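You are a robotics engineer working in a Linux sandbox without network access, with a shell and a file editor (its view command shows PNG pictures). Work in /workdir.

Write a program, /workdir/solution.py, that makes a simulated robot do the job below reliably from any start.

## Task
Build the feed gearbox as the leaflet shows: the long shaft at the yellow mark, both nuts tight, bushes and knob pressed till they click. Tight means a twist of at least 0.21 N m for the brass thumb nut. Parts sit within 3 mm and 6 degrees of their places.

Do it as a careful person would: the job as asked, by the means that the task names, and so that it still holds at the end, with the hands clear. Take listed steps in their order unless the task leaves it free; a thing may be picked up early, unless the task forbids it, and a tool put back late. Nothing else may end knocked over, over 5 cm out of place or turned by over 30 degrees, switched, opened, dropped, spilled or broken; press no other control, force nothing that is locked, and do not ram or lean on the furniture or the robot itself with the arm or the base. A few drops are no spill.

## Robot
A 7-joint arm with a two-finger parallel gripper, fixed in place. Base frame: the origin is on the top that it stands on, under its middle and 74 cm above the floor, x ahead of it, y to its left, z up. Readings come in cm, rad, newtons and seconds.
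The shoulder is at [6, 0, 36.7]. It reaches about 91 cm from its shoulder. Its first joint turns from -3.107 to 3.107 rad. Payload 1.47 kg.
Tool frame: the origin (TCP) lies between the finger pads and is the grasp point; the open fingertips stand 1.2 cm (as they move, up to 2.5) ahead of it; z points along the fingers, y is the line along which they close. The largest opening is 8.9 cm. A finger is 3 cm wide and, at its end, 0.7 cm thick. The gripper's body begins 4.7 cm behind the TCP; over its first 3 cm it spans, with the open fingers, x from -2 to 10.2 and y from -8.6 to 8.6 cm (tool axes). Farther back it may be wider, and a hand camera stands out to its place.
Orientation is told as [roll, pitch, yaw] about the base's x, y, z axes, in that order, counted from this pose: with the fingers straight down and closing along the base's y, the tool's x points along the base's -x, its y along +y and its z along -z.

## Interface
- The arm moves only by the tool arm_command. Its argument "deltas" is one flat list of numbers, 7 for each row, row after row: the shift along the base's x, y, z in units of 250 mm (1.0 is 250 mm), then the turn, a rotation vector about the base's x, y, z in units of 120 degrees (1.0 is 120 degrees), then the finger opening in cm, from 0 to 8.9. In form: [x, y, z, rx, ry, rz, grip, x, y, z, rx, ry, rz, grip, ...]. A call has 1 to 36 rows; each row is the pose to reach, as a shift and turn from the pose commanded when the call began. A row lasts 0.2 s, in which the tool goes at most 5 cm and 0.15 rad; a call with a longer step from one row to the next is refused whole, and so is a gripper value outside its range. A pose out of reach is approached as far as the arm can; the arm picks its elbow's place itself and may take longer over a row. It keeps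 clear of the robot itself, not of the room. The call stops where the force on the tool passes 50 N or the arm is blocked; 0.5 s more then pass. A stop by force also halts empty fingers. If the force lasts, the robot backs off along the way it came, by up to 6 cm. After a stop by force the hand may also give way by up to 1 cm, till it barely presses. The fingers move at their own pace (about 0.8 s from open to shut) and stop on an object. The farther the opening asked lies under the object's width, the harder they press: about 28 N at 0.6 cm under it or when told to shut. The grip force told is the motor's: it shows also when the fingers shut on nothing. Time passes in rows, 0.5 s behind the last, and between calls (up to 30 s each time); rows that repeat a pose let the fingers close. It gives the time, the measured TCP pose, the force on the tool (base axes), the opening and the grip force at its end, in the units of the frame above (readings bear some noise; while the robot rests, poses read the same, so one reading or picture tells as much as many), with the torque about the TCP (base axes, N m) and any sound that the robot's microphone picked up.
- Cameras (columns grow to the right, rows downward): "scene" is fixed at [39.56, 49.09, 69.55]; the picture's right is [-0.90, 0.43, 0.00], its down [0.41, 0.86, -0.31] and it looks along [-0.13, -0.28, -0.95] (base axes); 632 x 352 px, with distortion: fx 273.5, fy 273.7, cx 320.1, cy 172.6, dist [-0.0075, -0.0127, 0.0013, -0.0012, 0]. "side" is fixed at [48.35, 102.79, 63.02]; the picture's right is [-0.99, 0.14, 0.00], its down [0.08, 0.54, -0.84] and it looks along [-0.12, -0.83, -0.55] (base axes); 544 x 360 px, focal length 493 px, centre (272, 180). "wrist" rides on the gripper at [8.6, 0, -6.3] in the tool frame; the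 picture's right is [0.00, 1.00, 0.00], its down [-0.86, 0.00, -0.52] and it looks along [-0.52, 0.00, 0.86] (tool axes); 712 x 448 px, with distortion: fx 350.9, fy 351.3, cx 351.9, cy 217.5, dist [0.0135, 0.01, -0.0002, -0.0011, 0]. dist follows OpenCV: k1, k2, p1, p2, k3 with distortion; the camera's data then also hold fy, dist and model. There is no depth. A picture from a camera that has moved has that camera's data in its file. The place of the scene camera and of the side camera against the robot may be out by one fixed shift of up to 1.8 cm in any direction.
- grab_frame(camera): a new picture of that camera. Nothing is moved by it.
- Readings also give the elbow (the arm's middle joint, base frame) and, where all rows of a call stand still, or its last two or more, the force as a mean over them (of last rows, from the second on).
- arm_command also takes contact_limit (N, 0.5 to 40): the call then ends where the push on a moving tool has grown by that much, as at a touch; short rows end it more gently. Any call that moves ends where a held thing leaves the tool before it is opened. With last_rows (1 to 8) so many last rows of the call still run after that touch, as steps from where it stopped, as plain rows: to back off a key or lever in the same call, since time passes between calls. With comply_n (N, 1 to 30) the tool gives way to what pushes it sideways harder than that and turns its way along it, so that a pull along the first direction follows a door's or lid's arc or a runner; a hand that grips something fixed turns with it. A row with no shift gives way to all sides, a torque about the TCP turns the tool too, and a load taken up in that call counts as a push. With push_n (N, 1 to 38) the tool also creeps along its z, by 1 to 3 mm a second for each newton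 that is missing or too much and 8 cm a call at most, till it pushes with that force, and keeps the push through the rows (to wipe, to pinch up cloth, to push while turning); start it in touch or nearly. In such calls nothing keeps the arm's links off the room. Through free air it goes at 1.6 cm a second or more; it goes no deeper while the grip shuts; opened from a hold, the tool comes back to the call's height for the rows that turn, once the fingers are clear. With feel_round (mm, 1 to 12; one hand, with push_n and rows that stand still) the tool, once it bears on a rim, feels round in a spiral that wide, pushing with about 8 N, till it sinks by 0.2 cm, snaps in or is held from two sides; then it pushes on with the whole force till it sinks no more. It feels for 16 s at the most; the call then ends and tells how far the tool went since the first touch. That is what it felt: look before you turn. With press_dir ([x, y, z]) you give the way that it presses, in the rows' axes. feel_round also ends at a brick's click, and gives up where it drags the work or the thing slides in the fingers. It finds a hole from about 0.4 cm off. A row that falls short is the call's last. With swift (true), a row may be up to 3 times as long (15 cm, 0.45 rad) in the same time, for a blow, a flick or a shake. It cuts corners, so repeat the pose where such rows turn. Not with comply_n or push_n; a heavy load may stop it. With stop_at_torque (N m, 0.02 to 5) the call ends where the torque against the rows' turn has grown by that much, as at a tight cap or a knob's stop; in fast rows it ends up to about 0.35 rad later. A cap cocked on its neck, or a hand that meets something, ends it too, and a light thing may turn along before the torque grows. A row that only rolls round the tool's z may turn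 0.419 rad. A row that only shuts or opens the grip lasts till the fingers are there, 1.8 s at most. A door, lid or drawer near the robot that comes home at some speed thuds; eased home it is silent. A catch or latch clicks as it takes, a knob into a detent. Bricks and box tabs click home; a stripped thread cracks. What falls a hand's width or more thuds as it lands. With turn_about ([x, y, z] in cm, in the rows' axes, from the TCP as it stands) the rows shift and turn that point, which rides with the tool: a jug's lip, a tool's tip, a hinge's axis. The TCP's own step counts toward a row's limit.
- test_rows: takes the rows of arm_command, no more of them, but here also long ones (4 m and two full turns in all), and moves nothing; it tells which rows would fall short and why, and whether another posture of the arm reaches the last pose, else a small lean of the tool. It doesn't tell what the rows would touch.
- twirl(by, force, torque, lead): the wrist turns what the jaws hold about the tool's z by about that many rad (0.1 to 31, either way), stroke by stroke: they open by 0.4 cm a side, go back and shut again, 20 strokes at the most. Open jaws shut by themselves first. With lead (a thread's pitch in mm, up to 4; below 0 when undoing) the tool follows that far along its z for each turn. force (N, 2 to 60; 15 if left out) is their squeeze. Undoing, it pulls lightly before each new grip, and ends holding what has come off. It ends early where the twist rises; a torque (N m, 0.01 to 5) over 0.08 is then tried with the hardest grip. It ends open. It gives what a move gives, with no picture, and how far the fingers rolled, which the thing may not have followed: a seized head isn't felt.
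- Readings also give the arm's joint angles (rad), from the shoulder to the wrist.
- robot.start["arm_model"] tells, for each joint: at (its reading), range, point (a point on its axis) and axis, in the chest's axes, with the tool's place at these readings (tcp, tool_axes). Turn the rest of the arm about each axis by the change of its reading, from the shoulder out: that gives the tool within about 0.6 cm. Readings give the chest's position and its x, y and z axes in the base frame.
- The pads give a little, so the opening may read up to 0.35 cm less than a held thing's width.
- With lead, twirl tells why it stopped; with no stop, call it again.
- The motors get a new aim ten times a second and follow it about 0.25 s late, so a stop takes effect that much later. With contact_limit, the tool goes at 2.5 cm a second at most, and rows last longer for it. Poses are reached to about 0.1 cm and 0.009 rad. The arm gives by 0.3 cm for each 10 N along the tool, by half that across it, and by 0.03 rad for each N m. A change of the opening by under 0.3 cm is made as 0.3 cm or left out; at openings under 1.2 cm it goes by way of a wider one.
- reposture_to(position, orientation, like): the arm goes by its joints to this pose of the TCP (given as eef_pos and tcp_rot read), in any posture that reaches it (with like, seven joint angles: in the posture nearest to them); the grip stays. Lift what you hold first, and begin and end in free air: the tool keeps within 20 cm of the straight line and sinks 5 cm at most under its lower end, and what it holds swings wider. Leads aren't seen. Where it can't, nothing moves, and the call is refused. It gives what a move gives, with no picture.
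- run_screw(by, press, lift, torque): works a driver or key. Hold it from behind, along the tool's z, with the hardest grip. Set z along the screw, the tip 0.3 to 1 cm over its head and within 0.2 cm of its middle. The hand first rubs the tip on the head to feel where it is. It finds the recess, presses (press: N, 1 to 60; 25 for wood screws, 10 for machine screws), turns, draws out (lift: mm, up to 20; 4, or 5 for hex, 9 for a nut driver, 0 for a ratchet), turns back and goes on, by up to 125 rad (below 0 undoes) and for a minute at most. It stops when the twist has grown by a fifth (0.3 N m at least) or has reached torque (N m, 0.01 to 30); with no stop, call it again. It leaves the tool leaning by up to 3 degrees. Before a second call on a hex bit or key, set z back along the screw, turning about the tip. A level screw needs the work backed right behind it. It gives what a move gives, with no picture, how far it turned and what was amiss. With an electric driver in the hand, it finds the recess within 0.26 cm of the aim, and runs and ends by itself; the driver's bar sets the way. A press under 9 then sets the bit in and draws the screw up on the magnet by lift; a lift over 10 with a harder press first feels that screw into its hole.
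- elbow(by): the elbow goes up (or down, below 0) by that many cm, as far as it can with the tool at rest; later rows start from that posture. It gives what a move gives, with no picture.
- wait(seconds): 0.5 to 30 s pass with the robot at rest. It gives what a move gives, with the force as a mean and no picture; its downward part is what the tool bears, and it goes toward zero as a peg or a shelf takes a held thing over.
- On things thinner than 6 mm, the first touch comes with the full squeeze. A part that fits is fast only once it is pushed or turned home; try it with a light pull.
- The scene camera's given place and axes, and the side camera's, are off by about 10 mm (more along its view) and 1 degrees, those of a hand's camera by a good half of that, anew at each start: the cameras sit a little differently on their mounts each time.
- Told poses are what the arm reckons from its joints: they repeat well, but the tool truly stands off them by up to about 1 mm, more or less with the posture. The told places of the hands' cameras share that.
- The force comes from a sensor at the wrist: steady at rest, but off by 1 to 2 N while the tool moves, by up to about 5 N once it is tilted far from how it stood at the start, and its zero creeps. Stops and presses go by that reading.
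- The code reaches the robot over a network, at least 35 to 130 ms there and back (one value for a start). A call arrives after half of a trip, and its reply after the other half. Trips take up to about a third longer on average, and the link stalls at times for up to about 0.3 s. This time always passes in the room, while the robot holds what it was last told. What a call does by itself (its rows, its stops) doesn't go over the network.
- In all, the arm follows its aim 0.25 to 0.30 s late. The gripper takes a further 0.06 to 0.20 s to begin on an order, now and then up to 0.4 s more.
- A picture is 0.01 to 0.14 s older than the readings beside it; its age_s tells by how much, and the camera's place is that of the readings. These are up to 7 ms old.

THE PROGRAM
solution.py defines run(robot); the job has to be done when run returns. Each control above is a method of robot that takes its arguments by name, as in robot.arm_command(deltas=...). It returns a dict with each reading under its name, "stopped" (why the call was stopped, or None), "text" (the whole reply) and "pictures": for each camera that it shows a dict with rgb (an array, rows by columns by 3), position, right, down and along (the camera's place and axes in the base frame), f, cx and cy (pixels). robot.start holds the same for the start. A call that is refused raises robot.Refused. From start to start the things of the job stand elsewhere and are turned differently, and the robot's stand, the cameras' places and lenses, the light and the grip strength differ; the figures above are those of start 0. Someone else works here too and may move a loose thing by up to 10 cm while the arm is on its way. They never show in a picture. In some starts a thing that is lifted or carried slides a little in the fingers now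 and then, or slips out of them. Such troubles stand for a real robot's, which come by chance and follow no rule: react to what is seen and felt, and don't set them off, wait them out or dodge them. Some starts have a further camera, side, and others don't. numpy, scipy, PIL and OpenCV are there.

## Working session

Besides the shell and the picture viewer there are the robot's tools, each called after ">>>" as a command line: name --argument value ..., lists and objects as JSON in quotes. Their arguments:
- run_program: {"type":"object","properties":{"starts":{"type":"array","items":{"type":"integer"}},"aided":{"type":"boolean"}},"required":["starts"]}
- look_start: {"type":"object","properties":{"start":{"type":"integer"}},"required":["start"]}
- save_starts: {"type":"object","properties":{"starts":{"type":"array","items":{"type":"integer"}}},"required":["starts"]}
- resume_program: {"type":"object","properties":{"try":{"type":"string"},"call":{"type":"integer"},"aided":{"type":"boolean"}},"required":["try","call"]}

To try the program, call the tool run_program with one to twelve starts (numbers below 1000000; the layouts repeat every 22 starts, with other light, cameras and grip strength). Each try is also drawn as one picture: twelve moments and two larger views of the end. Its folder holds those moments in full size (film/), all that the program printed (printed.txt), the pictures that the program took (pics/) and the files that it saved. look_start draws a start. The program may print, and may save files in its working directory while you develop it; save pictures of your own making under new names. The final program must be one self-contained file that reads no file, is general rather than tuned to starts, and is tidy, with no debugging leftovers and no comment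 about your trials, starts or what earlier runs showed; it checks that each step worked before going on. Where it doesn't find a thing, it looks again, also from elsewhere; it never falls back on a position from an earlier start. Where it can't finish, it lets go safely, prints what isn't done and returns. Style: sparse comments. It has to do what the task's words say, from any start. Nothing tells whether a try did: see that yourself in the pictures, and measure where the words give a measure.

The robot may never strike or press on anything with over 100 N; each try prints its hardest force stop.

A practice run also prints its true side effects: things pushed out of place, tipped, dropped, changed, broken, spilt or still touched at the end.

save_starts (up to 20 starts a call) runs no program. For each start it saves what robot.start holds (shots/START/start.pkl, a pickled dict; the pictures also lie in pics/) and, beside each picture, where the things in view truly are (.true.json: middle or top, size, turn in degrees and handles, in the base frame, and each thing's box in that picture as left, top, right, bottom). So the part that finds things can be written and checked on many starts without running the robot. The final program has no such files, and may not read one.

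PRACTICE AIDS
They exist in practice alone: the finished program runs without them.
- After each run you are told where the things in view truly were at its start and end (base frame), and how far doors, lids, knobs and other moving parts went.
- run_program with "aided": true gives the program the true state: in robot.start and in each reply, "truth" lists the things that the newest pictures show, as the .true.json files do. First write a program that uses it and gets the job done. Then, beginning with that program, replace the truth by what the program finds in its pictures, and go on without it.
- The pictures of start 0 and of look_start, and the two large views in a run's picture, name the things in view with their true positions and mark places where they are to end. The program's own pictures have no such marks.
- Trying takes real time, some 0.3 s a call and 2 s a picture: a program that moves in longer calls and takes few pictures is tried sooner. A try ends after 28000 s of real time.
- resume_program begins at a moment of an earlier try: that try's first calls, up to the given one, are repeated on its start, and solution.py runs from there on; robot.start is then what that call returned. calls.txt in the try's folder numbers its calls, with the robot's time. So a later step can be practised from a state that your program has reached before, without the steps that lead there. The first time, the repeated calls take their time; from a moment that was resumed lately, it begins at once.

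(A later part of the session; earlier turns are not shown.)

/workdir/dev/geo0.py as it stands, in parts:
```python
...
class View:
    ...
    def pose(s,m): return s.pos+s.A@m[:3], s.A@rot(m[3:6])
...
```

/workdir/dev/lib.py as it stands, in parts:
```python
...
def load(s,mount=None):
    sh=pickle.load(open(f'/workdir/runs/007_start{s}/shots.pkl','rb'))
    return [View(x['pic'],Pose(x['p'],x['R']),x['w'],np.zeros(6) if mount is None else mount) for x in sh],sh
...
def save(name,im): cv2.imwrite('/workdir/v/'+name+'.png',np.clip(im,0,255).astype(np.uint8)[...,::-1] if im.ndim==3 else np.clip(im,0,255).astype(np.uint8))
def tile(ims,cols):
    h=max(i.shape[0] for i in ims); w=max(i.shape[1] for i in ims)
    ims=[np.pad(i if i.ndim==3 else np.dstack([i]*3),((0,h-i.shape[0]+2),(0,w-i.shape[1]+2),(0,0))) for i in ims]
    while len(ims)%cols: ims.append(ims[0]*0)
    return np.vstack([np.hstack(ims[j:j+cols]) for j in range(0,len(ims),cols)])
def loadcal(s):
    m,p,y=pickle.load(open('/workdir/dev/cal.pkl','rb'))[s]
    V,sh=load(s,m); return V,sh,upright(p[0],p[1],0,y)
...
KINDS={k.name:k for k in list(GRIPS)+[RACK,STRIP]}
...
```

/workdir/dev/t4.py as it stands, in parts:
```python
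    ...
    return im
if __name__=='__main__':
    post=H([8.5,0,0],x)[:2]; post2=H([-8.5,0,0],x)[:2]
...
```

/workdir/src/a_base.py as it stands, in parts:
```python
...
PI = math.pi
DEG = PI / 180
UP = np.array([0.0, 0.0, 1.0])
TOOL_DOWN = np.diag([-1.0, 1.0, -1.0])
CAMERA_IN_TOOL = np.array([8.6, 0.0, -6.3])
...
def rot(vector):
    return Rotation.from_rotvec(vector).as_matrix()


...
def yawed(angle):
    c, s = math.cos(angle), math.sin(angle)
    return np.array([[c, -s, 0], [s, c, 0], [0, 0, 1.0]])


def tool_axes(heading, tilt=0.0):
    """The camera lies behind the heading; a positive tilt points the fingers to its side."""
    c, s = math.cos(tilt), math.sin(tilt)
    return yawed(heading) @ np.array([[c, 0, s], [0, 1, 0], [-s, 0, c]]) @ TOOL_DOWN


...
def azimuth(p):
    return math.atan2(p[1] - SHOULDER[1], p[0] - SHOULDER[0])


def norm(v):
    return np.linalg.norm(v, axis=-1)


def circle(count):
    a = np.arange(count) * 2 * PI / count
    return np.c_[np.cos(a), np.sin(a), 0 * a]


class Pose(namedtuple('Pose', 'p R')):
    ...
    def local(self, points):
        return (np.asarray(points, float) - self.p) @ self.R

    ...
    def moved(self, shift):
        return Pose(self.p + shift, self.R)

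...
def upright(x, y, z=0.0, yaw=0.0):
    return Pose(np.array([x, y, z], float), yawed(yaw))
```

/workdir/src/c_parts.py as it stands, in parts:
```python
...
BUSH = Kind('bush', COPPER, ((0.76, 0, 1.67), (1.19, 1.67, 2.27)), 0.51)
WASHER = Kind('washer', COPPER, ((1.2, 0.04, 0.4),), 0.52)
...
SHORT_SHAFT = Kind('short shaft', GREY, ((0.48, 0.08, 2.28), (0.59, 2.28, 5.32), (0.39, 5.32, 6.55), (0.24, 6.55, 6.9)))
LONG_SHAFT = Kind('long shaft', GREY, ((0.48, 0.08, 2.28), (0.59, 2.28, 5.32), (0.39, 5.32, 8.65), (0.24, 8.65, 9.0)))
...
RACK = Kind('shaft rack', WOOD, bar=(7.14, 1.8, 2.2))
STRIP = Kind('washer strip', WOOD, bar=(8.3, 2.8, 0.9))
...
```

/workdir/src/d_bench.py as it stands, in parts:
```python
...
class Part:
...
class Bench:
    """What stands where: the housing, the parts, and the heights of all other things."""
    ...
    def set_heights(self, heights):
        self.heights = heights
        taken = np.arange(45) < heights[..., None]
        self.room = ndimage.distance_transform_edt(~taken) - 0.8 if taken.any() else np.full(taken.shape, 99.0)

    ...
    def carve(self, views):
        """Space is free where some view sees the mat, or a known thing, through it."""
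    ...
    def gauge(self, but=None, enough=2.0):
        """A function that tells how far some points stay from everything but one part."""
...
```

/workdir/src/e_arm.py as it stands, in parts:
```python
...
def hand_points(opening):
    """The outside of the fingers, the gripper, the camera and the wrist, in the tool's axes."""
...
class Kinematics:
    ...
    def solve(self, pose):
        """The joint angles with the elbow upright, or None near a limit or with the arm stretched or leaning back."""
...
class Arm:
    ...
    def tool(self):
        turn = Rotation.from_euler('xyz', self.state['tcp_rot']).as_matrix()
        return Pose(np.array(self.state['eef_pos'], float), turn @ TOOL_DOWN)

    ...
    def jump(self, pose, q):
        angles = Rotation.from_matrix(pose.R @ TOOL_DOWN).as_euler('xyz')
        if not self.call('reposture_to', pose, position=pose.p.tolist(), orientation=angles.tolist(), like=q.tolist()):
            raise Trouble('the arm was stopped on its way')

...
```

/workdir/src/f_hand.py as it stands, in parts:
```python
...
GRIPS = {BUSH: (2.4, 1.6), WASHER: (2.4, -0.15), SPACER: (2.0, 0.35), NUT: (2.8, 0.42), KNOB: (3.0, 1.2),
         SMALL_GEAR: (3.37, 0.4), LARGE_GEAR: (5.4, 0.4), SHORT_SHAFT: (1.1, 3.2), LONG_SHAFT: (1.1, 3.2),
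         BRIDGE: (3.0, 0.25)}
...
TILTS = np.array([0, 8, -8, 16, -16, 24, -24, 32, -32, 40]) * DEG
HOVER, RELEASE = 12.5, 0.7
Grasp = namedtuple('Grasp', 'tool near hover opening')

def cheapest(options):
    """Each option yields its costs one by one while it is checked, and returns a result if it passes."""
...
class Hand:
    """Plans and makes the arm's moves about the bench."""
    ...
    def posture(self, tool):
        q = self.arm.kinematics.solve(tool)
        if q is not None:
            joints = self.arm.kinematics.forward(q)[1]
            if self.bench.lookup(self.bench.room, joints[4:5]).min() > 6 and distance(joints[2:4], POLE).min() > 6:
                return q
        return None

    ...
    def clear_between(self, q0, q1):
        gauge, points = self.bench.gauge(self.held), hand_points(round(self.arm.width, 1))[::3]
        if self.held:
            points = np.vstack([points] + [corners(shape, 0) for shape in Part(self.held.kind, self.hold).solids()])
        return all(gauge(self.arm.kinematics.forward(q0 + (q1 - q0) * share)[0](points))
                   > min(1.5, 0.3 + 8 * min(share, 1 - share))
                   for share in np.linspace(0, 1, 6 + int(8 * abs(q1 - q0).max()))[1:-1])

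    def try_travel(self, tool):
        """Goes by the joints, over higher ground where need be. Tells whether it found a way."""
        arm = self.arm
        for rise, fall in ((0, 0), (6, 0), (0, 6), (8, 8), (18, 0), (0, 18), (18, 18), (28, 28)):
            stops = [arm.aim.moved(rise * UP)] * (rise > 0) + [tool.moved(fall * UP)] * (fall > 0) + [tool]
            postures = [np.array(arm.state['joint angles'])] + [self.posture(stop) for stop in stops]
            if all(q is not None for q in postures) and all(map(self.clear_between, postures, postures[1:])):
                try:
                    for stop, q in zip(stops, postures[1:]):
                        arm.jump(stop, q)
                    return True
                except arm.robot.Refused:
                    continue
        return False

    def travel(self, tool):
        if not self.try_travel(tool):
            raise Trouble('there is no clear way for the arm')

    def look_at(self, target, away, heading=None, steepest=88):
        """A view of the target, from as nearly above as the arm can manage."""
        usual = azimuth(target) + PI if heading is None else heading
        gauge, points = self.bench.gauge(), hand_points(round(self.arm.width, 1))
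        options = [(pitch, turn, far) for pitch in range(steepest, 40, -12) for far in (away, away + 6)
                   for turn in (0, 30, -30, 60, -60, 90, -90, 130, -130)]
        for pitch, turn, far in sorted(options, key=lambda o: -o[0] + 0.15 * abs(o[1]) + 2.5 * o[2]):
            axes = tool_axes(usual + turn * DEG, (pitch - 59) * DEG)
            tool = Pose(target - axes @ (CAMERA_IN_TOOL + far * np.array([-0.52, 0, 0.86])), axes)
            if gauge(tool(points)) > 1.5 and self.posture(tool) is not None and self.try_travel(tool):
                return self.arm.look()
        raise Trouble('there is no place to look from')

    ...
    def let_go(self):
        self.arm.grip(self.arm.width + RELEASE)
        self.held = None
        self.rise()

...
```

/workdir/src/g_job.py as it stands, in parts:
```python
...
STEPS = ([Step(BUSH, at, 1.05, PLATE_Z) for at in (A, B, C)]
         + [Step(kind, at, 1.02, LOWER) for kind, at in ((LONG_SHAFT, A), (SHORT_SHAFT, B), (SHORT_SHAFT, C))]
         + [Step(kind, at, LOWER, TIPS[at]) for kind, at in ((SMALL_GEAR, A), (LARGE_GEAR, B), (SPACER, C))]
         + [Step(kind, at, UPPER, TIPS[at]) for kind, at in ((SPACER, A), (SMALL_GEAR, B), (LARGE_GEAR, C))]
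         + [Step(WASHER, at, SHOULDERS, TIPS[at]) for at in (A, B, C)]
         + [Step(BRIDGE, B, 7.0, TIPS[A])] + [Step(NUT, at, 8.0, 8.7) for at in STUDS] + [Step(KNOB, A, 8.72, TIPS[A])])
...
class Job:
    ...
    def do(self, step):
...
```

```bash
cd /workdir && grep -v '^#' runs/016_start2/log.txt | cut -c1-200; ls runs/016_start2; cat runs/016_start2/printed.txt
```

```text
   calibrated [-0.101, -0.107, 0.289, -0.005, -0.0, -0.006] [39.95, 22.25, 0.0] 44.92 0.12
   calibrated [-0.091, -0.103, 0.307, -0.005, -0.0, -0.006] [39.95, 22.25, 0.0] 44.91 0.12
   found [('washer', [-29.5, -8.0]), ('washer', [-24.0, -8.0]), ('washer', [-18.5, -8.0]), ('long shaft', [23.5, -7.9]), ('short shaft', [18.7, -7.9]), ('short shaft', [28.3, -7.9]), ('large gear', [-
==== step 0 bush after call 40
   locate bush [0.0, -0.005, 0.0] 0.00 0.79
   grasp bush [51.71, 15.99, 4.14] -160.00 0.00 3.50
   locate bush [0.025, -0.045, 0.0] 0.00 0.63
   hold [-0.051, -0.009, 0.068] -0.00 0.60 0.58
   sink 1.05 1.12 [4.03, 0.02]
   touch 0.10
   pressed -0.00 True
==== step 1 bush after call 71
   locate bush [0.02, -0.005, 0.0] 0.00 0.77
   grasp bush [49.88, 40.91, 4.14] -140.00 0.00 3.50
   locate bush [-0.025, -0.03, 0.0] 0.00 0.66
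   hold [0.084, -0.028, -0.053] 0.19 0.62 0.56
   sink 1.05 1.10 [0.03, -0.001]
   touch 0.09
   pressed -0.05 True
==== step 2 bush after call 102
   locate bush [0.01, 0.03, 0.0] 0.00 0.78
   grasp bush [71.96, 35.98, 4.19] -150.00 16.00 3.50
   locate bush [-0.015, -0.035, 0.0] 0.00 0.69
   sink 0 -0.01 [-3.97, -12.01]
   locate bush [-0.005, 0.02, 0.0] 0.00 0.79
   grasp bush [45.58, 10.95, 4.14] -160.00 0.00 3.50
   locate bush [0.0, -0.005, 0.0] 0.00 0.63
   hold [0.048, -0.031, -0.074] 0.19 0.63 0.57
   sink 1.05 1.08 [-3.97, -0.03]
   touch 0.08
   pressed -0.05 True
==== step 3 long shaft after call 156
   locate shaft rack [0.035, -0.025, 0.0] -0.04 0.83
   grasp long shaft [62.24, 33.24, 6.33] -165.00 0.00 2.20
   locate shaft rack [-0.05, -0.02, 0.0] -0.13 0.69
   hold [0.533, -0.062, 0.313] 9.79 0.44 0.33
   sink 1.02 1.01 [4.0, -0.02]
==== step 4 short shaft after call 180
   locate shaft rack [0.045, 0.01, 0.0] 0.04 0.82
   grasp short shaft [58.83, 29.84, 6.33] -165.09 0.00 2.20
   locate shaft rack [0.005, -0.01, 0.0] -0.04 0.70
   hold [0.136, -0.009, -0.305] -3.09 0.45 0.39
   sink 1.02 1.00 [0.003, -0.019]
==== step 5 short shaft after call 203
   locate shaft rack [-0.005, 0.025, 0.0] 0.09 0.83
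   grasp short shaft [65.63, 36.64, 6.33] -165.04 0.00 2.20
   locate shaft rack [-0.005, -0.05, 0.0] 0.18 0.67
   hold [0.136, 0.006, -0.299] -3.21 0.44 0.39
   sink 1.02 1.00 [-3.98, -0.01]
==== step 6 small gear after call 226
   locate small gear [0.04, -0.025, 0.0] -0.47 0.44
   grasp small gear [51.17, 34.99, 2.89] -147.42 0.00 4.47
   locate small gear [0.0, -0.005, 0.0] 0.23 0.59
   hold [-0.091, 0.019, 0.003] -1.13 0.54 0.44
   turn -0.00
   sink 4.92 4.60 [4.04, -0.06]
   sink 3.30 3.29 [4.01, -0.03]
==== step 7 large gear after call 252
   locate large gear [0.005, 0.0, 0.0] 0.14 0.71
   grasp large gear [29.61, 10.93, 2.64] -143.86 0.00 6.50
   locate large gear [0.055, 0.035, 0.0] 0.00 0.64
   hold [-0.003, -0.022, -0.011] -0.38 0.62 0.58
   turn -3.00
   sink 4.92 4.65 [-0.011, 0.036]
   sink 3.30 3.31 [-0.004, -0.013]
==== step 8 spacer after call 278
   locate spacer [0.0, -0.015, 0.0] 0.00 0.87
   grasp spacer [45.22, 18.36, 2.9] -40.00 0.00 3.10
   locate spacer [0.0, 0.02, 0.0] 0.00 0.67
   hold [-0.065, -0.031, -0.036] -0.94 0.66 0.50
   sink 3.30 3.29 [-4.0, -0.02]
==== step 9 spacer after call 301
   locate spacer [-0.005, -0.04, 0.0] 0.00 0.72
   grasp spacer [31.45, 46.54, 2.9] -120.00 0.00 3.10
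   locate spacer [-0.025, 0.015, 0.0] 0.00 0.72
   hold [-0.202, -0.025, 0.094] -0.56 0.75 0.57
   sink 4.90 4.90 [4.03, -0.02]
==== step 10 small gear after call 324
   locate small gear [0.025, -0.025, 0.0] 0.23 0.42
   grasp small gear [20.35, 14.98, 2.9] -134.06 8.00 4.47
   locate small gear [-0.015, 0.025, 0.0] 0.70 0.53
   hold [-0.052, -0.006, 0.044] -0.19 0.53 0.52
   turn -0.00
   sink 6.52 6.25 [0.031, 0.005]
   sink 4.90 4.92 [0.059, 0.033]
==== step 11 large gear after call 350
   locate large gear [0.015, -0.005, 0.0] 0.00 0.69
   grasp large gear [23.38, 5.37, 2.82] -141.33 16.00 6.50
   locate large gear [-0.015, -0.02, 0.0] 0.00 0.54
   hold [0.035, -0.016, 0.028] -0.37 0.60 0.50
   turn 4.80
   sink 6.52 6.25 [-3.94, -0.02]
   sink 4.90 4.93 [-4.02, 0.02]
==== step 12 washer after call 376
   locate washer [-0.015, -0.035, 0.0] 0.00 0.58
   grasp washer [32.46, 3.52, 4.29] -170.00 0.00 3.50
   locate washer [0.09, 0.0, 0.0] 0.00 0.65
   hold [-0.329, -0.022, 0.238] -3.38 0.63 0.53
   sink 7.10 6.82 [4.05, -0.01]
==== step 13 washer after call 399
   locate washer [0.015, -0.11, 0.0] 0.00 0.59
   grasp washer [28.7, -0.45, 4.3] 180.00 8.00 3.50
   locate washer [0.03, 0.06, 0.0] 0.00 0.66
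   hold [-0.25, 0.019, 0.165] -1.13 0.63 0.50
   sink 7.10 6.82 [-0.008, -0.012]
==== step 14 washer after call 422
   locate washer [0.05, 0.0, 0.0] 0.00 0.58
   grasp washer [24.84, -4.25, 4.3] 170.00 8.00 3.50
   locate washer [-0.025, -0.03, 0.0] 0.00 0.64
   hold [-0.211, 0.0, 0.196] -2.44 0.69 0.66
   sink 7.10 6.79 [-3.98, 0.0]
==== step 15 bridge after call 445
   locate bridge [0.015, 0.035, 0.0] 0.00 0.80
   grasp bridge [32.36, 32.2, 2.76] -171.84 0.00 4.10
   locate bridge [0.055, -0.03, 0.0] 0.00 0.72
   hold [0.06, -0.006, -0.039] 0.79 0.67 0.63
   sink 7.00 7.01 [0.085, -0.002]
==== step 16 thumb nut after call 469
   locate thumb nut [0.015, -0.015, 0.0] 0.00 0.83
   grasp thumb nut [19.2, 23.61, 2.94] -120.00 0.00 3.90
   locate thumb nut [-0.04, -0.05, 0.0] 0.00 0.71
   hold [-0.025, 0.041, -0.08] -0.00 0.73 0.51
   sink 8.70 8.68 [8.55, -0.01]
==== step 17 thumb nut after call 493
   locate thumb nut [0.015, -0.015, 0.0] 0.00 0.83
   grasp thumb nut [44.36, 44.21, 2.94] -130.00 0.00 3.90
   locate thumb nut [-0.075, -0.045, 0.0] 0.00 0.70
   hold [0.077, -0.025, -0.127] 0.38 0.71 0.65
   sink 8.70 8.63 [-8.56, -0.01]
==== step 18 knob after call 517
   locate knob [0.02, -0.045, 0.0] 0.00 0.77
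   grasp knob [26.71, 18.38, 3.71] -50.00 0.00 4.10
   locate knob [0.05, -0.04, 0.0] 0.00 0.63
   hold [-0.142, 0.019, 0.044] 0.56 0.60 0.45
   sink 8.72 8.74 [4.05, 0.03]
   touch 0.08
   pressed -0.06 True
==== step 19 end after call 548
calls.txt
film
film.png
log.txt
meta.pkl
pics
printed.txt
solution.py
state0.pkl
state1.pkl
state10.pkl
state11.pkl
state12.pkl
state13.pkl
state14.pkl
state15.pkl
state16.pkl
state17.pkl
state18.pkl
state19.pkl
state2.pkl
state3.pkl
state4.pkl
state5.pkl
state6.pkl
state7.pkl
state8.pkl
state9.pkl
cpu 70
```

View /workdir/runs/016_start2/film.png

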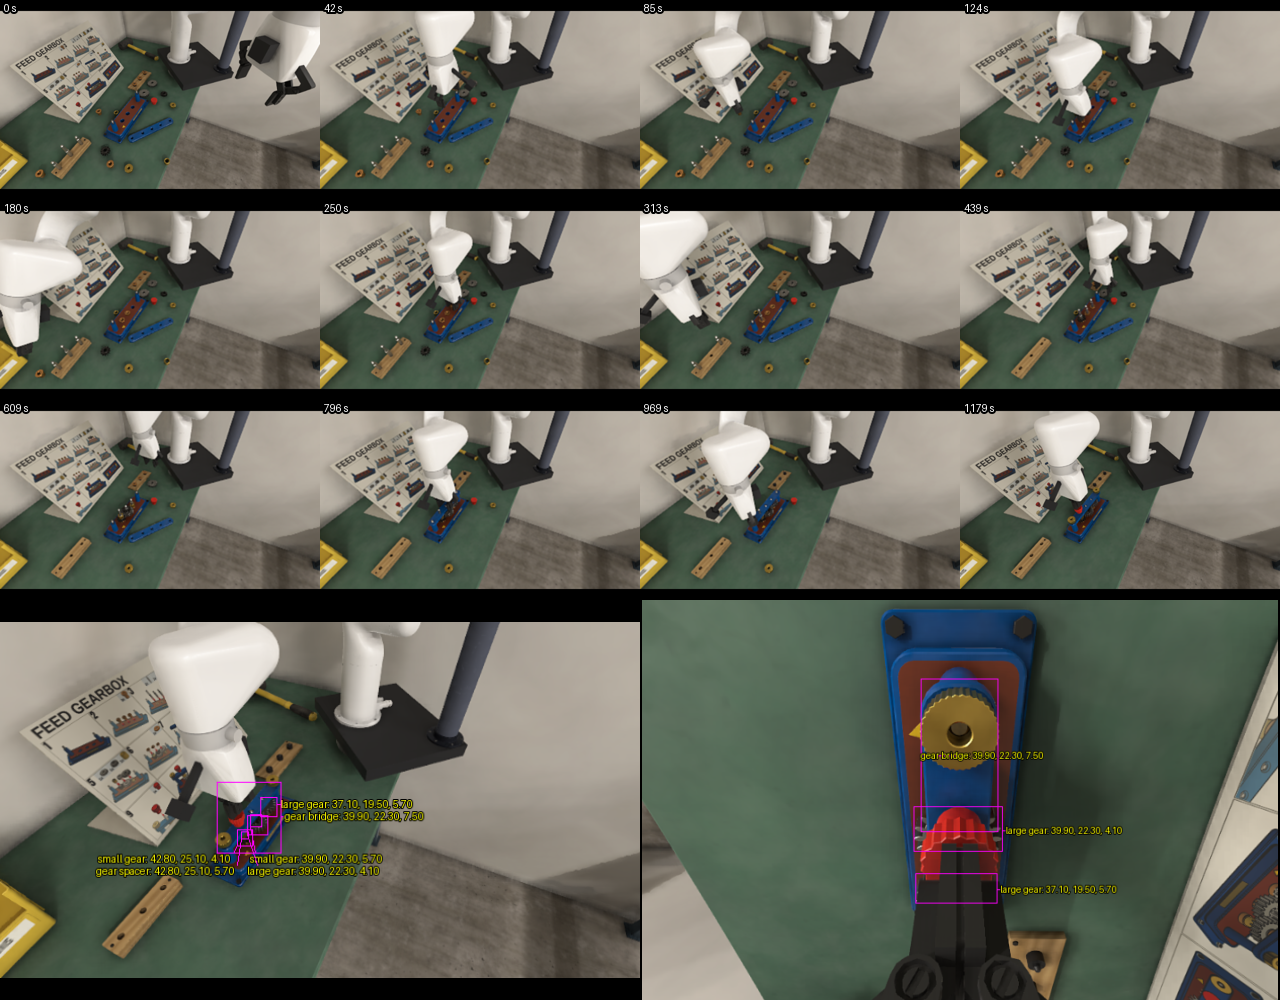

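View /workdir/runs/016_start1/film.png

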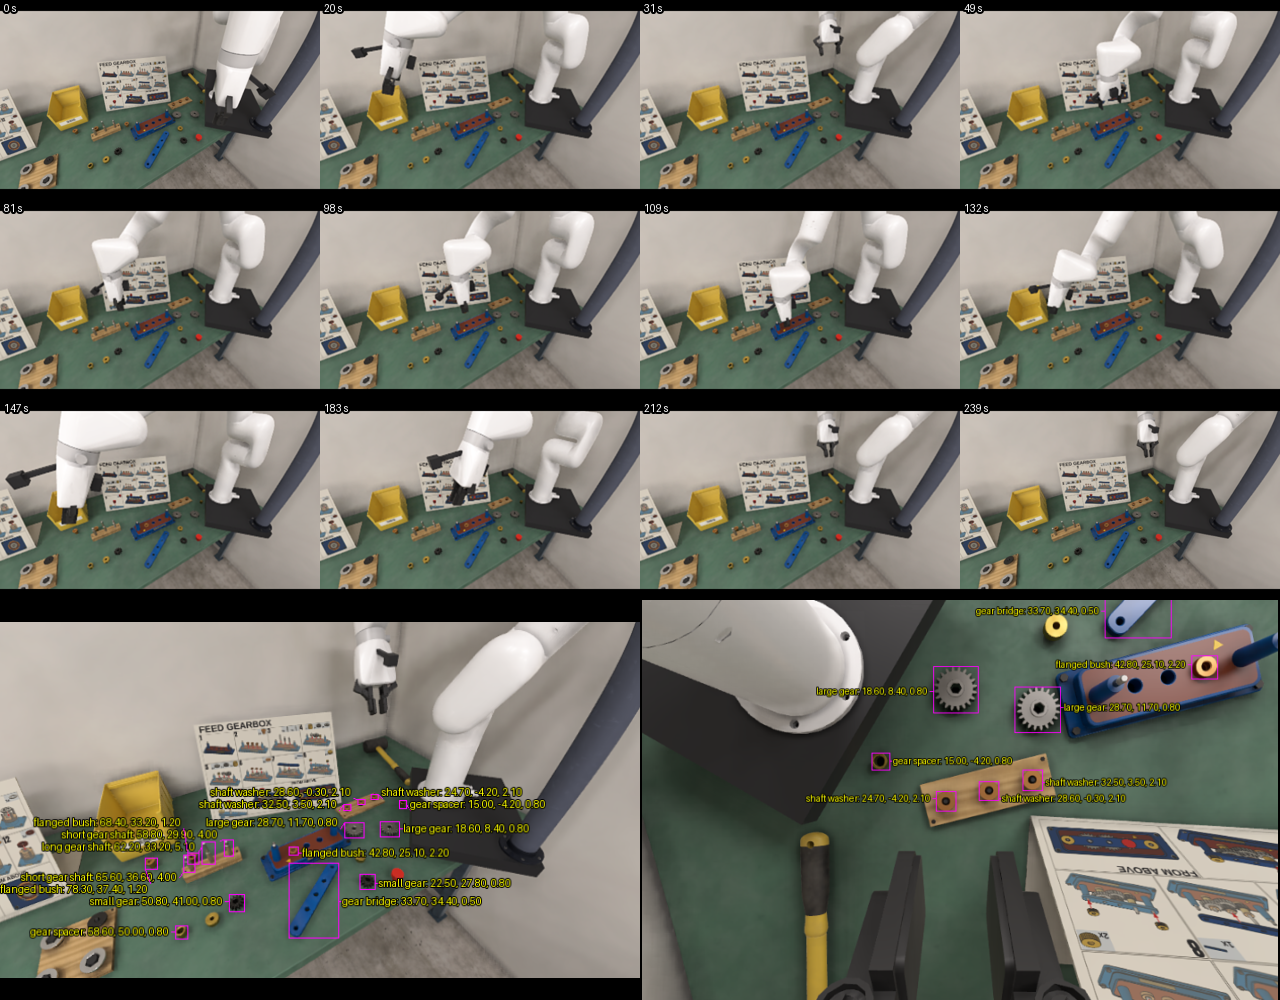

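```bash
cd /workdir && sed -n 68,90p runs/016_start1/log.txt | cut -c1-250; cat dev/c12.py; ls dev runs shots
```

```text
#60 arm_ {'contact_limit': 3} t106 p[42.76, 25.11, 5.31] yaw-144.8 F[0.5, -0.9, 0.1] Tz0.01 w2.4 q stopped in row 13: TOUCH
   sink 1.05 1.13 [4.0, -0.04]
#61 arm_  t108 p[42.76, 25.12, 5.3] yaw-144.8 F[0.5, -0.6, -0.4] Tz0.01 w3.07 q 
#62 arm_  t109 p[42.7, 25.12, 6.74] yaw-144.8 F[0.6, -0.9, -0.7] Tz0.0 w3.07 q 
#63 arm_  t111 p[42.72, 25.07, 14.96] yaw-144.9 F[0.5, -0.5, -0.6] Tz0.0 w3.07 q 
#64 arm_  t112 p[42.72, 25.06, 14.95] yaw-144.9 F[0.5, -0.6, -0.5] Tz0.0 w0.0 q 
#65 repo  t113 p[42.7, 25.1, 14.95] yaw-134.9 F[0.7, -0.7, -0.2] Tz0.0 w0.0 q0.5 0.2 0.1 2.3 -0.0 0.6 -0.2 
#66 arm_ {'contact_limit': 8} t117 p[42.69, 25.11, 6.98] yaw-135.0 F[0.7, -0.6, -0.4] Tz0.01 w0.0 q 
#67 arm_ {'contact_limit': 3} t120 p[42.72, 25.11, 5.85] yaw-135.0 F[0.4, -0.8, -0.2] Tz0.0 w0.0 q stopped in row 10: TOUCH
   touch 0.06
#68 arm_ {'push_n': 15} t121 p[42.75, 25.13, 5.83] yaw-135.0 F[-3.3, -3.9, 13.5] Tz0.0 w0.0 q 
#69 arm_ {'push_n': 25} t123 p[42.78, 25.15, 5.73] yaw-135.0 F[-7.7, -6.8, 26.1] Tz0.01 w0.0 q heard: snap
   pressed -0.06 True
#70 arm_  t124 p[42.64, 25.1, 6.12] yaw-135.0 F[0.4, -0.7, -0.4] Tz0.0 w0.0 q 
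#71 arm_  t126 p[42.67, 25.13, 13.96] yaw-135.0 F[0.6, -0.7, -0.7] Tz0.0 w0.0 q 
==== step 1 bush after call 71
#72 repo  t127 p[65.2, 31.58, 15.62] yaw-152.2 F[0.3, -1.1, -1.1] Tz0.09 w0.0 q0.5 0.7 -0.0 1.8 0.0 0.1 0.0 
#73 arm_  t128 p[65.22, 31.53, 15.66] yaw-152.1 F[0.6, -0.6, -1.0] Tz0.06 w0.0 q 
#74 look 17
   locate bush [-0.035, -0.045, 0.0] 0.00 0.84
   grasp bush [68.08, 33.49, 4.14] 130.00 0.00 3.50
   TROUBLE there is no clear way for the arm
#75 arm_  t132 p[65.22, 31.54, 15.66] yaw-152.1 F[0.6, -0.7, -1.0] Tz0.07 w0.79 q 
exec(open('/workdir/dev/lib.py').read())
import os
class Rb: pass
for s in S:
    V,sh,H=loadcal(s); W=V[4:]+V[:1]
    f=f'dev/bench{s}.pkl'; K={k.name:k for k in list(GRIPS)+[RACK,STRIP]}
    b=Bench(H)
    if not os.path.exists(f):
        F=b.take_stock(W,(BUSH,SPACER,NUT,KNOB,SMALL_GEAR,LARGE_GEAR,BRIDGE,RACK,STRIP),H@upright(3,0),45,30)
        pickle.dump([(p.kind.name,p.pose.p,p.pose.R) for p in F],open(f,'wb'))
    F=[Part(K[n],Pose(p,R)) for n,p,R in pickle.load(open(f,'rb'))]
    b.fixtures=[p for p in F if p.kind in(RACK,STRIP)]; b.parts=[p for p in F if p not in b.fixtures]
    R=[p for p in F if p.kind is RACK][0]
    b.parts+=[Part(k,R.pose@upright(x,0,.6)) for x,k in((0,LONG_SHAFT),(-4.8,SHORT_SHAFT),(4.8,SHORT_SHAFT))]
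    R=[p for p in F if p.kind is STRIP][0]
    b.parts+=[Part(WASHER,R.pose@upright(x,0,1.9)) for x in(-5.5,0,5.5)]
    b.carve(W)
    rb=Rb(); rb.start=pickle.load(open(f'shots/{s}/start.pkl','rb')); h=Hand(Arm(rb),b); t0=time.time(); print(s,end=' ')
    order=[BUSH,LONG_SHAFT,SHORT_SHAFT,SMALL_GEAR,SPACER,LARGE_GEAR,WASHER,BRIDGE,NUT,KNOB]
    for p in sorted(b.parts,key=lambda p:order.index(p.kind)):
        g=h.plan_grasp(p,lambda hold:0,[])
        if g is None: print(p.kind.name,'NONE',H.local(p.pose.p).round(),end=' | ')
        else:
            t=math.acos(min(1,-g.tool.R[2,2]))/DEG; c=h.clearance(g.tool,g.opening,p); off=g.tool.local(p.pose(0,0,GRIPS[p.kind][1]))[0]
            if t>1 or c<.5 or abs(off)>.1: print(p.kind.name,H.local(p.pose.p)[:2].round().astype(int),f't{t:.0f} c{c:.2f} o{off:.1f}',end=' | ')
        b.parts.remove(p)
    print(round(time.time()-t0,1))
dev:
base0.py
bench1.pkl
bench13.pkl
bench14.pkl
bench15.pkl
bench16.pkl
bench18.pkl
bench19.pkl
bench2.pkl
bench4.pkl
bench6.pkl
bench7.pkl
bench8.pkl
build.sh
c1.py
c10.py
c11.py
c12.py
c13.py
c2.py
c3.py
c4.py
c5.py
c6.py
c7.py
c8.py
c9.py
cal.pkl
found.pkl
geo0.py
h1.py
h2.py
h3.py
h4.py
h5.py
lib.py
mont.py
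p1.py
p2.py
p3.py
shots.py
t1.py
t2.py
t3.py
t4.py
t5.py
t6.py
t7.py
tail.py
x0.npy
x1.npy

runs:
002_start0
003_start0
004_start0
005_start0
006_start0
007_start1
007_start13
007_start14
007_start15
007_start16
007_start18
007_start19
007_start2
007_start4
007_start6
007_start7
007_start8
008_start0
009_start0
010_start0
011_start0
012_start0
013_start0
014_start0
015_start0
016_start1
016_start2

shots:
0
1
10
11
12
13
14
15
16
17
18
19
2
3
4
5
6
7
8
9
```

```bash
cd /workdir && cat >> dev/lib.py <<'EOF'

VERBOSE=[False]
def note(*a):
    if VERBOSE[0]: print('  ',*[np.round(x,2).tolist() if isinstance(x,(np.ndarray,float)) else x for x in a])
def tag(*a): pass
class Up(pickle.Unpickler):
    def persistent_load(s,i): return KINDS[i[1]] if i[0]=='k' else s.robot if i[0]=='r' else globals()[i[1]]
def state(run,i,robot=None):
    u=Up(open(f'/workdir/runs/{run}/state{i}.pkl','rb')); u.robot=robot; return u.load()[0]
EOF
cat > dev/p4.py <<'EOF'
exec(open('/workdir/dev/lib.py').read())
J=state('016_start1',1); h=J.hand; b=J.bench
print(J.arm.kinematics.limits)
H=b.heights
for y in range(-30,-2): print(y,''.join('.' if H[x+50,y+36]==0 else chr(ord('a')+min(25,int(H[x+50,y+36]))) for x in range(15,51)))
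t=b.housing(37.8,-16.4,2.27); usual=azimuth(t)+PI; g=b.gauge()
for pitch in (124,112,100,88,76,64):
  for turn in (0,30,-30,60,-60):
    axes=tool_axes(usual+turn*DEG,(pitch-59)*DEG); tool=Pose(t-axes@(CAMERA_IN_TOOL+23*np.array([-.52,0,.86])),axes)
    q=J.arm.kinematics.solve(tool); print(pitch,turn,round(g(tool(hand_points(3.))),1),None if q is None else q.round(2),h.posture(tool) is not None)
EOF
python dev/p4.py
```

```text
[[-3.05433  3.05433]
 [-2.02458  2.05949]
 [-3.05433  3.05433]
 [-0.05236  3.15905]
 [-3.05433  3.05433]
 [-1.65806  3.10669]
 [-3.05433  3.05433]]
-30 llkkj...........zzzzzzzzzzz.........
-29 kjjii...........zzzzzzzzzzzzz.......
-28 ihhgg...........zzzzzzzzzzzzzzz.....
-27 ggffee..........zzzzzzzzzzzzzzzzz...
-26 feeddc..........zzzzzzzzzzzzzzzzz...
-25 dccbbb...........zzzzzzzzzzzzzzzz...
-24 bbb..............zzzzzzzzzzzzzzz....
-23 .................zzzzzzzzzzzzzzz....
-22 .................zzzzzzzzzzzzzz.....
-21 ....................................
-20 ....................................
-19 ....................................
-18 ....................................
-17 ....................................
-16 ....................................
-15 ....................................
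-14 ....................................
-13 ....................................
-12 ....................................
-11 ....................................
-10 ....................................
-9 ....................................
-8 ....................................
-7 ...............................ccccc
-6 ...............................eeeee
-5 ...............................gghgg
-4 ...............................jjjjz
-3 ...............................lllzz
124 0 1.5 [ 0.48  1.09  0.    1.78 -0.   -0.87  0.  ] True
124 30 1.5 [ 0.26  0.95  0.    1.55  2.    0.73 -2.49] True
124 -30 1.6 [ 0.69  0.95 -0.    1.55 -2.    0.73  2.49] True
124 60 -0.8 None False
124 -60 2.0 None False
112 0 2.0 [ 0.48  0.94  0.    1.76 -0.   -0.49  0.  ] True
112 30 0.5 [ 0.34  0.92  0.    1.45  1.65  0.51 -2.1 ] True
112 -30 2.0 [ 0.61  0.92 -0.    1.45 -1.65  0.51  2.1 ] True
112 60 -0.8 None False
112 -60 2.0 None False
100 0 2.0 [ 0.48  0.9   0.    1.59  0.   -0.07 -0.  ] True
100 30 -0.8 [ 0.39  0.95  0.    1.34  1.05  0.45 -1.49] True
100 -30 2.0 [ 0.56  0.95 -0.    1.34 -1.05  0.45  1.49] True
100 60 -0.8 None False
100 -60 2.0 None False
88 0 0.5 [ 0.48  0.99  0.    1.25  0.    0.4  -0.  ] True
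88 30 -0.8 [ 0.4   1.07  0.    1.05  0.47  0.65 -0.92] True
88 -30 0.7 [ 0.55  1.07 -0.    1.05 -0.47  0.65  0.92] True
88 60 -0.8 None False
88 -60 0.9 None False
76 0 -0.8 None False
76 30 -0.8 None False
76 -30 -0.8 None False
76 60 -0.8 None False
76 -60 -0.8 None False
64 0 -0.8 None False
64 30 -0.8 None False
64 -30 -0.8 None False
64 60 -0.8 None False
64 -60 -0.8 None False
```

```bash
cd /workdir && python - <<'EOF'
import re
s=open('src/f_hand.py').read()
a=s.index('    def try_travel'); b=s.index('    def travel(self')
s=s[:a]+'''    def route(self, goal):
        """The stops of a clear way by the joints, each with its posture, or None."""
        def detours(pose):
            inward = -yawed(azimuth(pose.p))[:, 0]
            return [pose.moved(up * UP + back * inward) for up, back in DETOURS]

        poses = [self.arm.aim, goal] + detours(self.arm.aim) + detours(goal)
        posture = lru_cache(None)(lambda i: self.posture(poses[i]) if i else np.array(self.arm.state['joint angles']))
        clear = lru_cache(None)(lambda i, j: self.clear_between(posture(i), posture(j)))

        def option(*stops):
            yield sum(10 + norm(poses[i].p - poses[j].p) for i, j in zip((0, *stops), stops))
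            if all(posture(i) is not None for i in stops) and all(map(clear, (0, *stops), stops)):
                return [(poses[i], posture(i)) for i in stops]

        first, last = np.arange(2, len(poses)).reshape(2, -1)
        ways = [()] + [(i,) for i in (*first, *last)] + list(product(first, last))
        return cheapest(option(*way, 1) for way in ways)[1]

    def try_travel(self, tool):
        stops = self.route(tool)
        try:
            for stop in stops or ():
                self.arm.jump(*stop)
        except self.arm.robot.Refused:
            return False
        return bool(stops)

'''+s[b:]
s=s.replace("HOVER, RELEASE = 12.5, 0.7\n","DETOURS = ((6, 0), (16, 0), (6, 10), (16, 18), (28, 8))\nHOVER, RELEASE = 12.5, 0.7\n")
s=s.replace('''        options = [(pitch, turn, far) for pitch in range(steepest, 40, -12) for far in (away, away + 6)
                   for turn in (0, 30, -30, 60, -60, 90, -90, 130, -130)]
        for pitch, turn, far in sorted(options, key=lambda o: -o[0] + 0.15 * abs(o[1]) + 2.5 * o[2]):
            axes = tool_axes(usual + turn * DEG, (pitch - 59) * DEG)''','''        options = product((0, -12, 12, -24, 24, -36), (0, 30, -30, 60, -60, 90, -90, 130, -130), (away, away + 6))
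        for lean, turn, far in sorted(options, key=lambda o: abs(o[0]) + 0.15 * abs(o[1]) + 2.5 * o[2]):
            axes = tool_axes(usual + turn * DEG, (pitch + lean - 59) * DEG)''').replace('steepest=88','pitch=88')
open('src/f_hand.py','w').write(s)
EOF
cat > dev/dry.py <<'EOF'
exec(open('/workdir/dev/lib.py').read())
import os
class Fake:
    class Refused(Exception): pass
    def __init__(s,start): s.start=start; s.n=0; s.jumps=0; s.bad=[]
    def out(s,pose,q,w):
        s.n+=1
        return dict(eef_pos=pose.p.tolist(),tcp_rot=Rotation.from_matrix(pose.R@TOOL_DOWN).as_euler('xyz').tolist(),gripper_width=w,stopped=None,text='heard: snap',**{'joint angles':q})
    def reposture_to(s,position,orientation,like):
        s.jumps+=1
        return s.out(Pose(np.array(position),Rotation.from_euler('xyz',orientation).as_matrix()@TOOL_DOWN),like,s.arm.width)
    def arm_command(s,deltas,**k):
        d=np.array(deltas[-7:]); a=s.arm.aim; pose=Pose(a.p+25*d[:3],rot(d[3:6]*120*DEG)@a.R)
        q=s.arm.kinematics.solve(pose)
        if q is None: s.bad.append(pose.p.round().tolist()); q=s.arm.state['joint angles']
        w=d[6]
        for width,_ in GRIPS.values():
            if abs(w+0.8-width)<1e-6: w=width
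        return s.out(pose,list(q),w)
Arm.look=lambda s:None
Bench.locate=lambda *a:None
face_flat=lambda k,p,v:p
Hand.check_hold=lambda *a:None
def _t(self): self.hand.held=None; self.hand.let_go()
Job.tighten=_t
Job.list_parts=lambda *a:None
Job.survey=lambda *a:None
def make(s):
    rb=Fake(pickle.load(open(f'shots/{s%22}/start.pkl','rb')))
    f=f'dev/dry{s}.pkl'
    J=Job(rb); rb.arm=J.arm
    if not os.path.exists(f):
        V,sh,H=loadcal(s); W=V[4:]+V[:1]; b=Bench(H)
        F=[Part(KINDS[n],Pose(p,R)) for n,p,R in pickle.load(open(f'dev/bench{s}.pkl','rb'))]
        b.fixtures=[p for p in F if p.kind in(RACK,STRIP)]; b.parts=[p for p in F if p not in b.fixtures]
        R=[p for p in F if p.kind is RACK][0]
        b.parts+=[Part(k,R.pose@upright(x,0,.6)) for x,k in((0,LONG_SHAFT),(-4.8,SHORT_SHAFT),(4.8,SHORT_SHAFT))]
        R=[p for p in F if p.kind is STRIP][0]
        b.parts+=[Part(WASHER,R.pose@upright(x,0,1.9)) for x in(-5.5,0,5.5)]
        b.carve(W)
        pickle.dump((tuple(H),[(p.kind.name,*p.pose) for p in b.fixtures+b.parts],b.heights,b.mat,b.top),open(f,'wb'))
    H,P,heights,mat,top=pickle.load(open(f,'rb')); b=J.hand.bench=Bench(Pose(*H)); b.set_heights(heights); b.mat,b.top=mat,top
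    P=[Part(KINDS[n],Pose(p,R)) for n,p,R in P]; b.fixtures,b.parts=P[:2],P[2:]
    J.arm.aim=Pose(np.array([40,20,30.]),tool_axes(PI+.5)); J.arm.state=rb.out(J.arm.aim,J.arm.kinematics.solve(J.arm.aim),8.9)
    return J,rb
def note(*a):
    if a[0]=='TROUBLE': print(f'[{a[1]}]',end=' ')
    if a[0]=='grasp' and a[4]>10: print(a[1],a[2][:2].round(),f't{a[4]:.0f}',end='; ')
    if a[0]=='sink' and a[1]==0: print('PARK',end='; ')
if __name__=='__main__':
  for s in [int(x) for x in sys.argv[1:]] or S:
    J,rb=make(s); t0=time.time(); print(s,end=': ')
    try:
        for st in STEPS: J.do(st)
    except Trouble as e: print('FAILED',e,end=' ')
    print('calls',rb.n,'jumps',rb.jumps,'bad',rb.bad,round(time.time()-t0),'s',flush=True)
EOF
python dev/dry.py
```

```text
1: bush [77. 37.] t40; PARK; spacer [59. 50.] t16; [the fingers missed the spacer] [there is no place to look from] [there is no place to look from] FAILED the spacer could not be fitted calls 177 jumps 33 bad [] 14 s
2: bush [72. 36.] t16; PARK; [the fingers missed the spacer] [the fingers missed the spacer] [the fingers missed the spacer] FAILED the spacer could not be fitted calls 192 jumps 38 bad [] 29 s
4: bush [ 85. -11.] t32; PARK; [the fingers missed the spacer] [the fingers missed the spacer] [the fingers missed the spacer] FAILED the spacer could not be fitted calls 190 jumps 36 bad [] 24 s
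6: bush [71. 44.] t24; PARK; [the fingers missed the spacer] [the fingers missed the spacer] [the fingers missed the spacer] FAILED the spacer could not be fitted calls 191 jumps 37 bad [] 28 s
7: bush [65. 52.] t24; PARK; short shaft [69. 40.] t16; [the fingers missed the spacer] [the fingers missed the spacer] [the fingers missed the spacer] FAILED the spacer could not be fitted calls 191 jumps 37 bad [] 29 s
8: bush [86. -6.] t32; PARK; [the fingers missed the spacer] [the fingers missed the spacer] [the fingers missed the spacer] FAILED the spacer could not be fitted calls 190 jumps 36 bad [] 24 s
13: [the fingers missed the spacer] spacer [71. 41.] t24; [the fingers missed the spacer] [the fingers missed the spacer] FAILED the spacer could not be fitted calls 176 jumps 34 bad [] 21 s
14: bush [63. 55.] t24; PARK; [there is no clear way for the arm] [the fingers missed the spacer] [the fingers missed the spacer] [the fingers missed the spacer] FAILED the spacer could not be fitted calls 200 jumps 43 bad [] 27 s
15: bush [ 80. -11.] t16; [there is no clear way for the arm] FAILED there is no clear way for the arm calls 53 jumps 10 bad [] 6 s
16: [the fingers missed the spacer] [the fingers missed the spacer] [the fingers missed the spacer] FAILED the spacer could not be fitted calls 176 jumps 34 bad [] 24 s
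18: [the fingers missed the spacer] [the fingers missed the spacer] [the fingers missed the spacer] FAILED the spacer could not be fitted calls 175 jumps 33 bad [] 19 s
19: [the fingers missed the spacer] spacer [ 15. -14.] t32; [the fingers missed the spacer] [the fingers missed the spacer] FAILED the spacer could not be fitted calls 176 jumps 34 bad [] 21 s
```

```bash
cd /workdir && python - <<'EOF'
s=open('dev/dry.py').read()
s=s.replace("<1e-6: w=width\n","<1e-6: w=width; break\n")
open('dev/dry.py','w').write(s)
EOF
(python dev/dry.py 1 2 4 6 7 8 > /tmp/a.txt 2>&1 &  python dev/dry.py 13 14 15 16 18 19 > /tmp/b.txt 2>&1; wait); cat /tmp/a.txt /tmp/b.txt
```

```text
1: bush [77. 37.] t40; PARK; spacer [59. 50.] t16; [there is no place to look from] [there is no place to look from] [there is no place to look from] FAILED the spacer could not be fitted calls 185 jumps 34 bad [] 15 s
2: bush [72. 36.] t16; PARK; large gear [23.  5.] t16; calls 338 jumps 65 bad [] 35 s
4: bush [ 85. -11.] t32; PARK; large gear [17. -6.] t24; PARK; calls 352 jumps 67 bad [] 27 s
6: bush [71. 44.] t24; PARK; PARK; large gear [17. 12.] t24; PARK; knob [14. 22.] t32; PARK; calls 382 jumps 73 bad [] 42 s
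7: bush [65. 52.] t24; PARK; short shaft [69. 40.] t16; large gear [18.  6.] t24; PARK; PARK; calls 367 jumps 70 bad [] 40 s
8: bush [86. -6.] t32; PARK; large gear [21.  0.] t16; PARK; knob [22. 10.] t16; calls 353 jumps 68 bad [] 32 s
13: spacer [71. 41.] t16; large gear [22.  2.] t16; PARK; knob [17. 17.] t16; calls 338 jumps 65 bad [] 42 s
14: bush [63. 55.] t24; PARK; [there is no clear way for the arm] large gear [17.  3.] t24; PARK; calls 367 jumps 79 bad [] 38 s
15: bush [ 80. -11.] t16; [there is no clear way for the arm] FAILED there is no clear way for the arm calls 53 jumps 10 bad [] 7 s
16: large gear [18. -5.] t24; PARK; knob [19.  5.] t24; PARK; calls 353 jumps 68 bad [] 36 s
18: large gear [21.  8.] t16; thumb nut [14. 24.] t16; PARK; knob [18. 19.] t16; calls 338 jumps 65 bad [] 33 s
19: spacer [ 15. -14.] t32; PARK; large gear [19. -3.] t24; PARK; PARK; calls 368 jumps 71 bad [] 33 s
```

```bash
cd /workdir && cat > dev/p5.py <<'EOF'
exec(open('/workdir/dev/dry.py').read().split("if __name__")[0])
ims=[]
for s in S:
    J,rb=make(s); b=J.bench
    im=np.dstack([b.heights*8,b.mat*90,b.heights*3]).astype(np.float32)
    im=cv2.resize(im.transpose(1,0,2)[::-1],None,fx=4,fy=4,interpolation=cv2.INTER_NEAREST)
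    f=lambda p:(lambda l:(int((l[0]+50.5)*4),int((36.5-l[1])*4)))(b.housing.local(p))
    for p in b.parts+b.fixtures: cv2.circle(im,f(p.pose.p),4,(255,255,0) if p.kind is BUSH else (255,255,255),-1)
    cv2.circle(im,f([6,0,0]),28,(0,0,255),2); cv2.circle(im,f([6,0,0]),4*78,(0,0,255),1)
    cv2.putText(im,f'{s} {b.housing.p[:2].round()} {b.housing.yaw/DEG:.0f}',(5,15),0,.5,(255,255,255))
    ims.append(im)
save('maps',tile(ims,3))
EOF
python dev/p5.py
```

```text
(no output)
```

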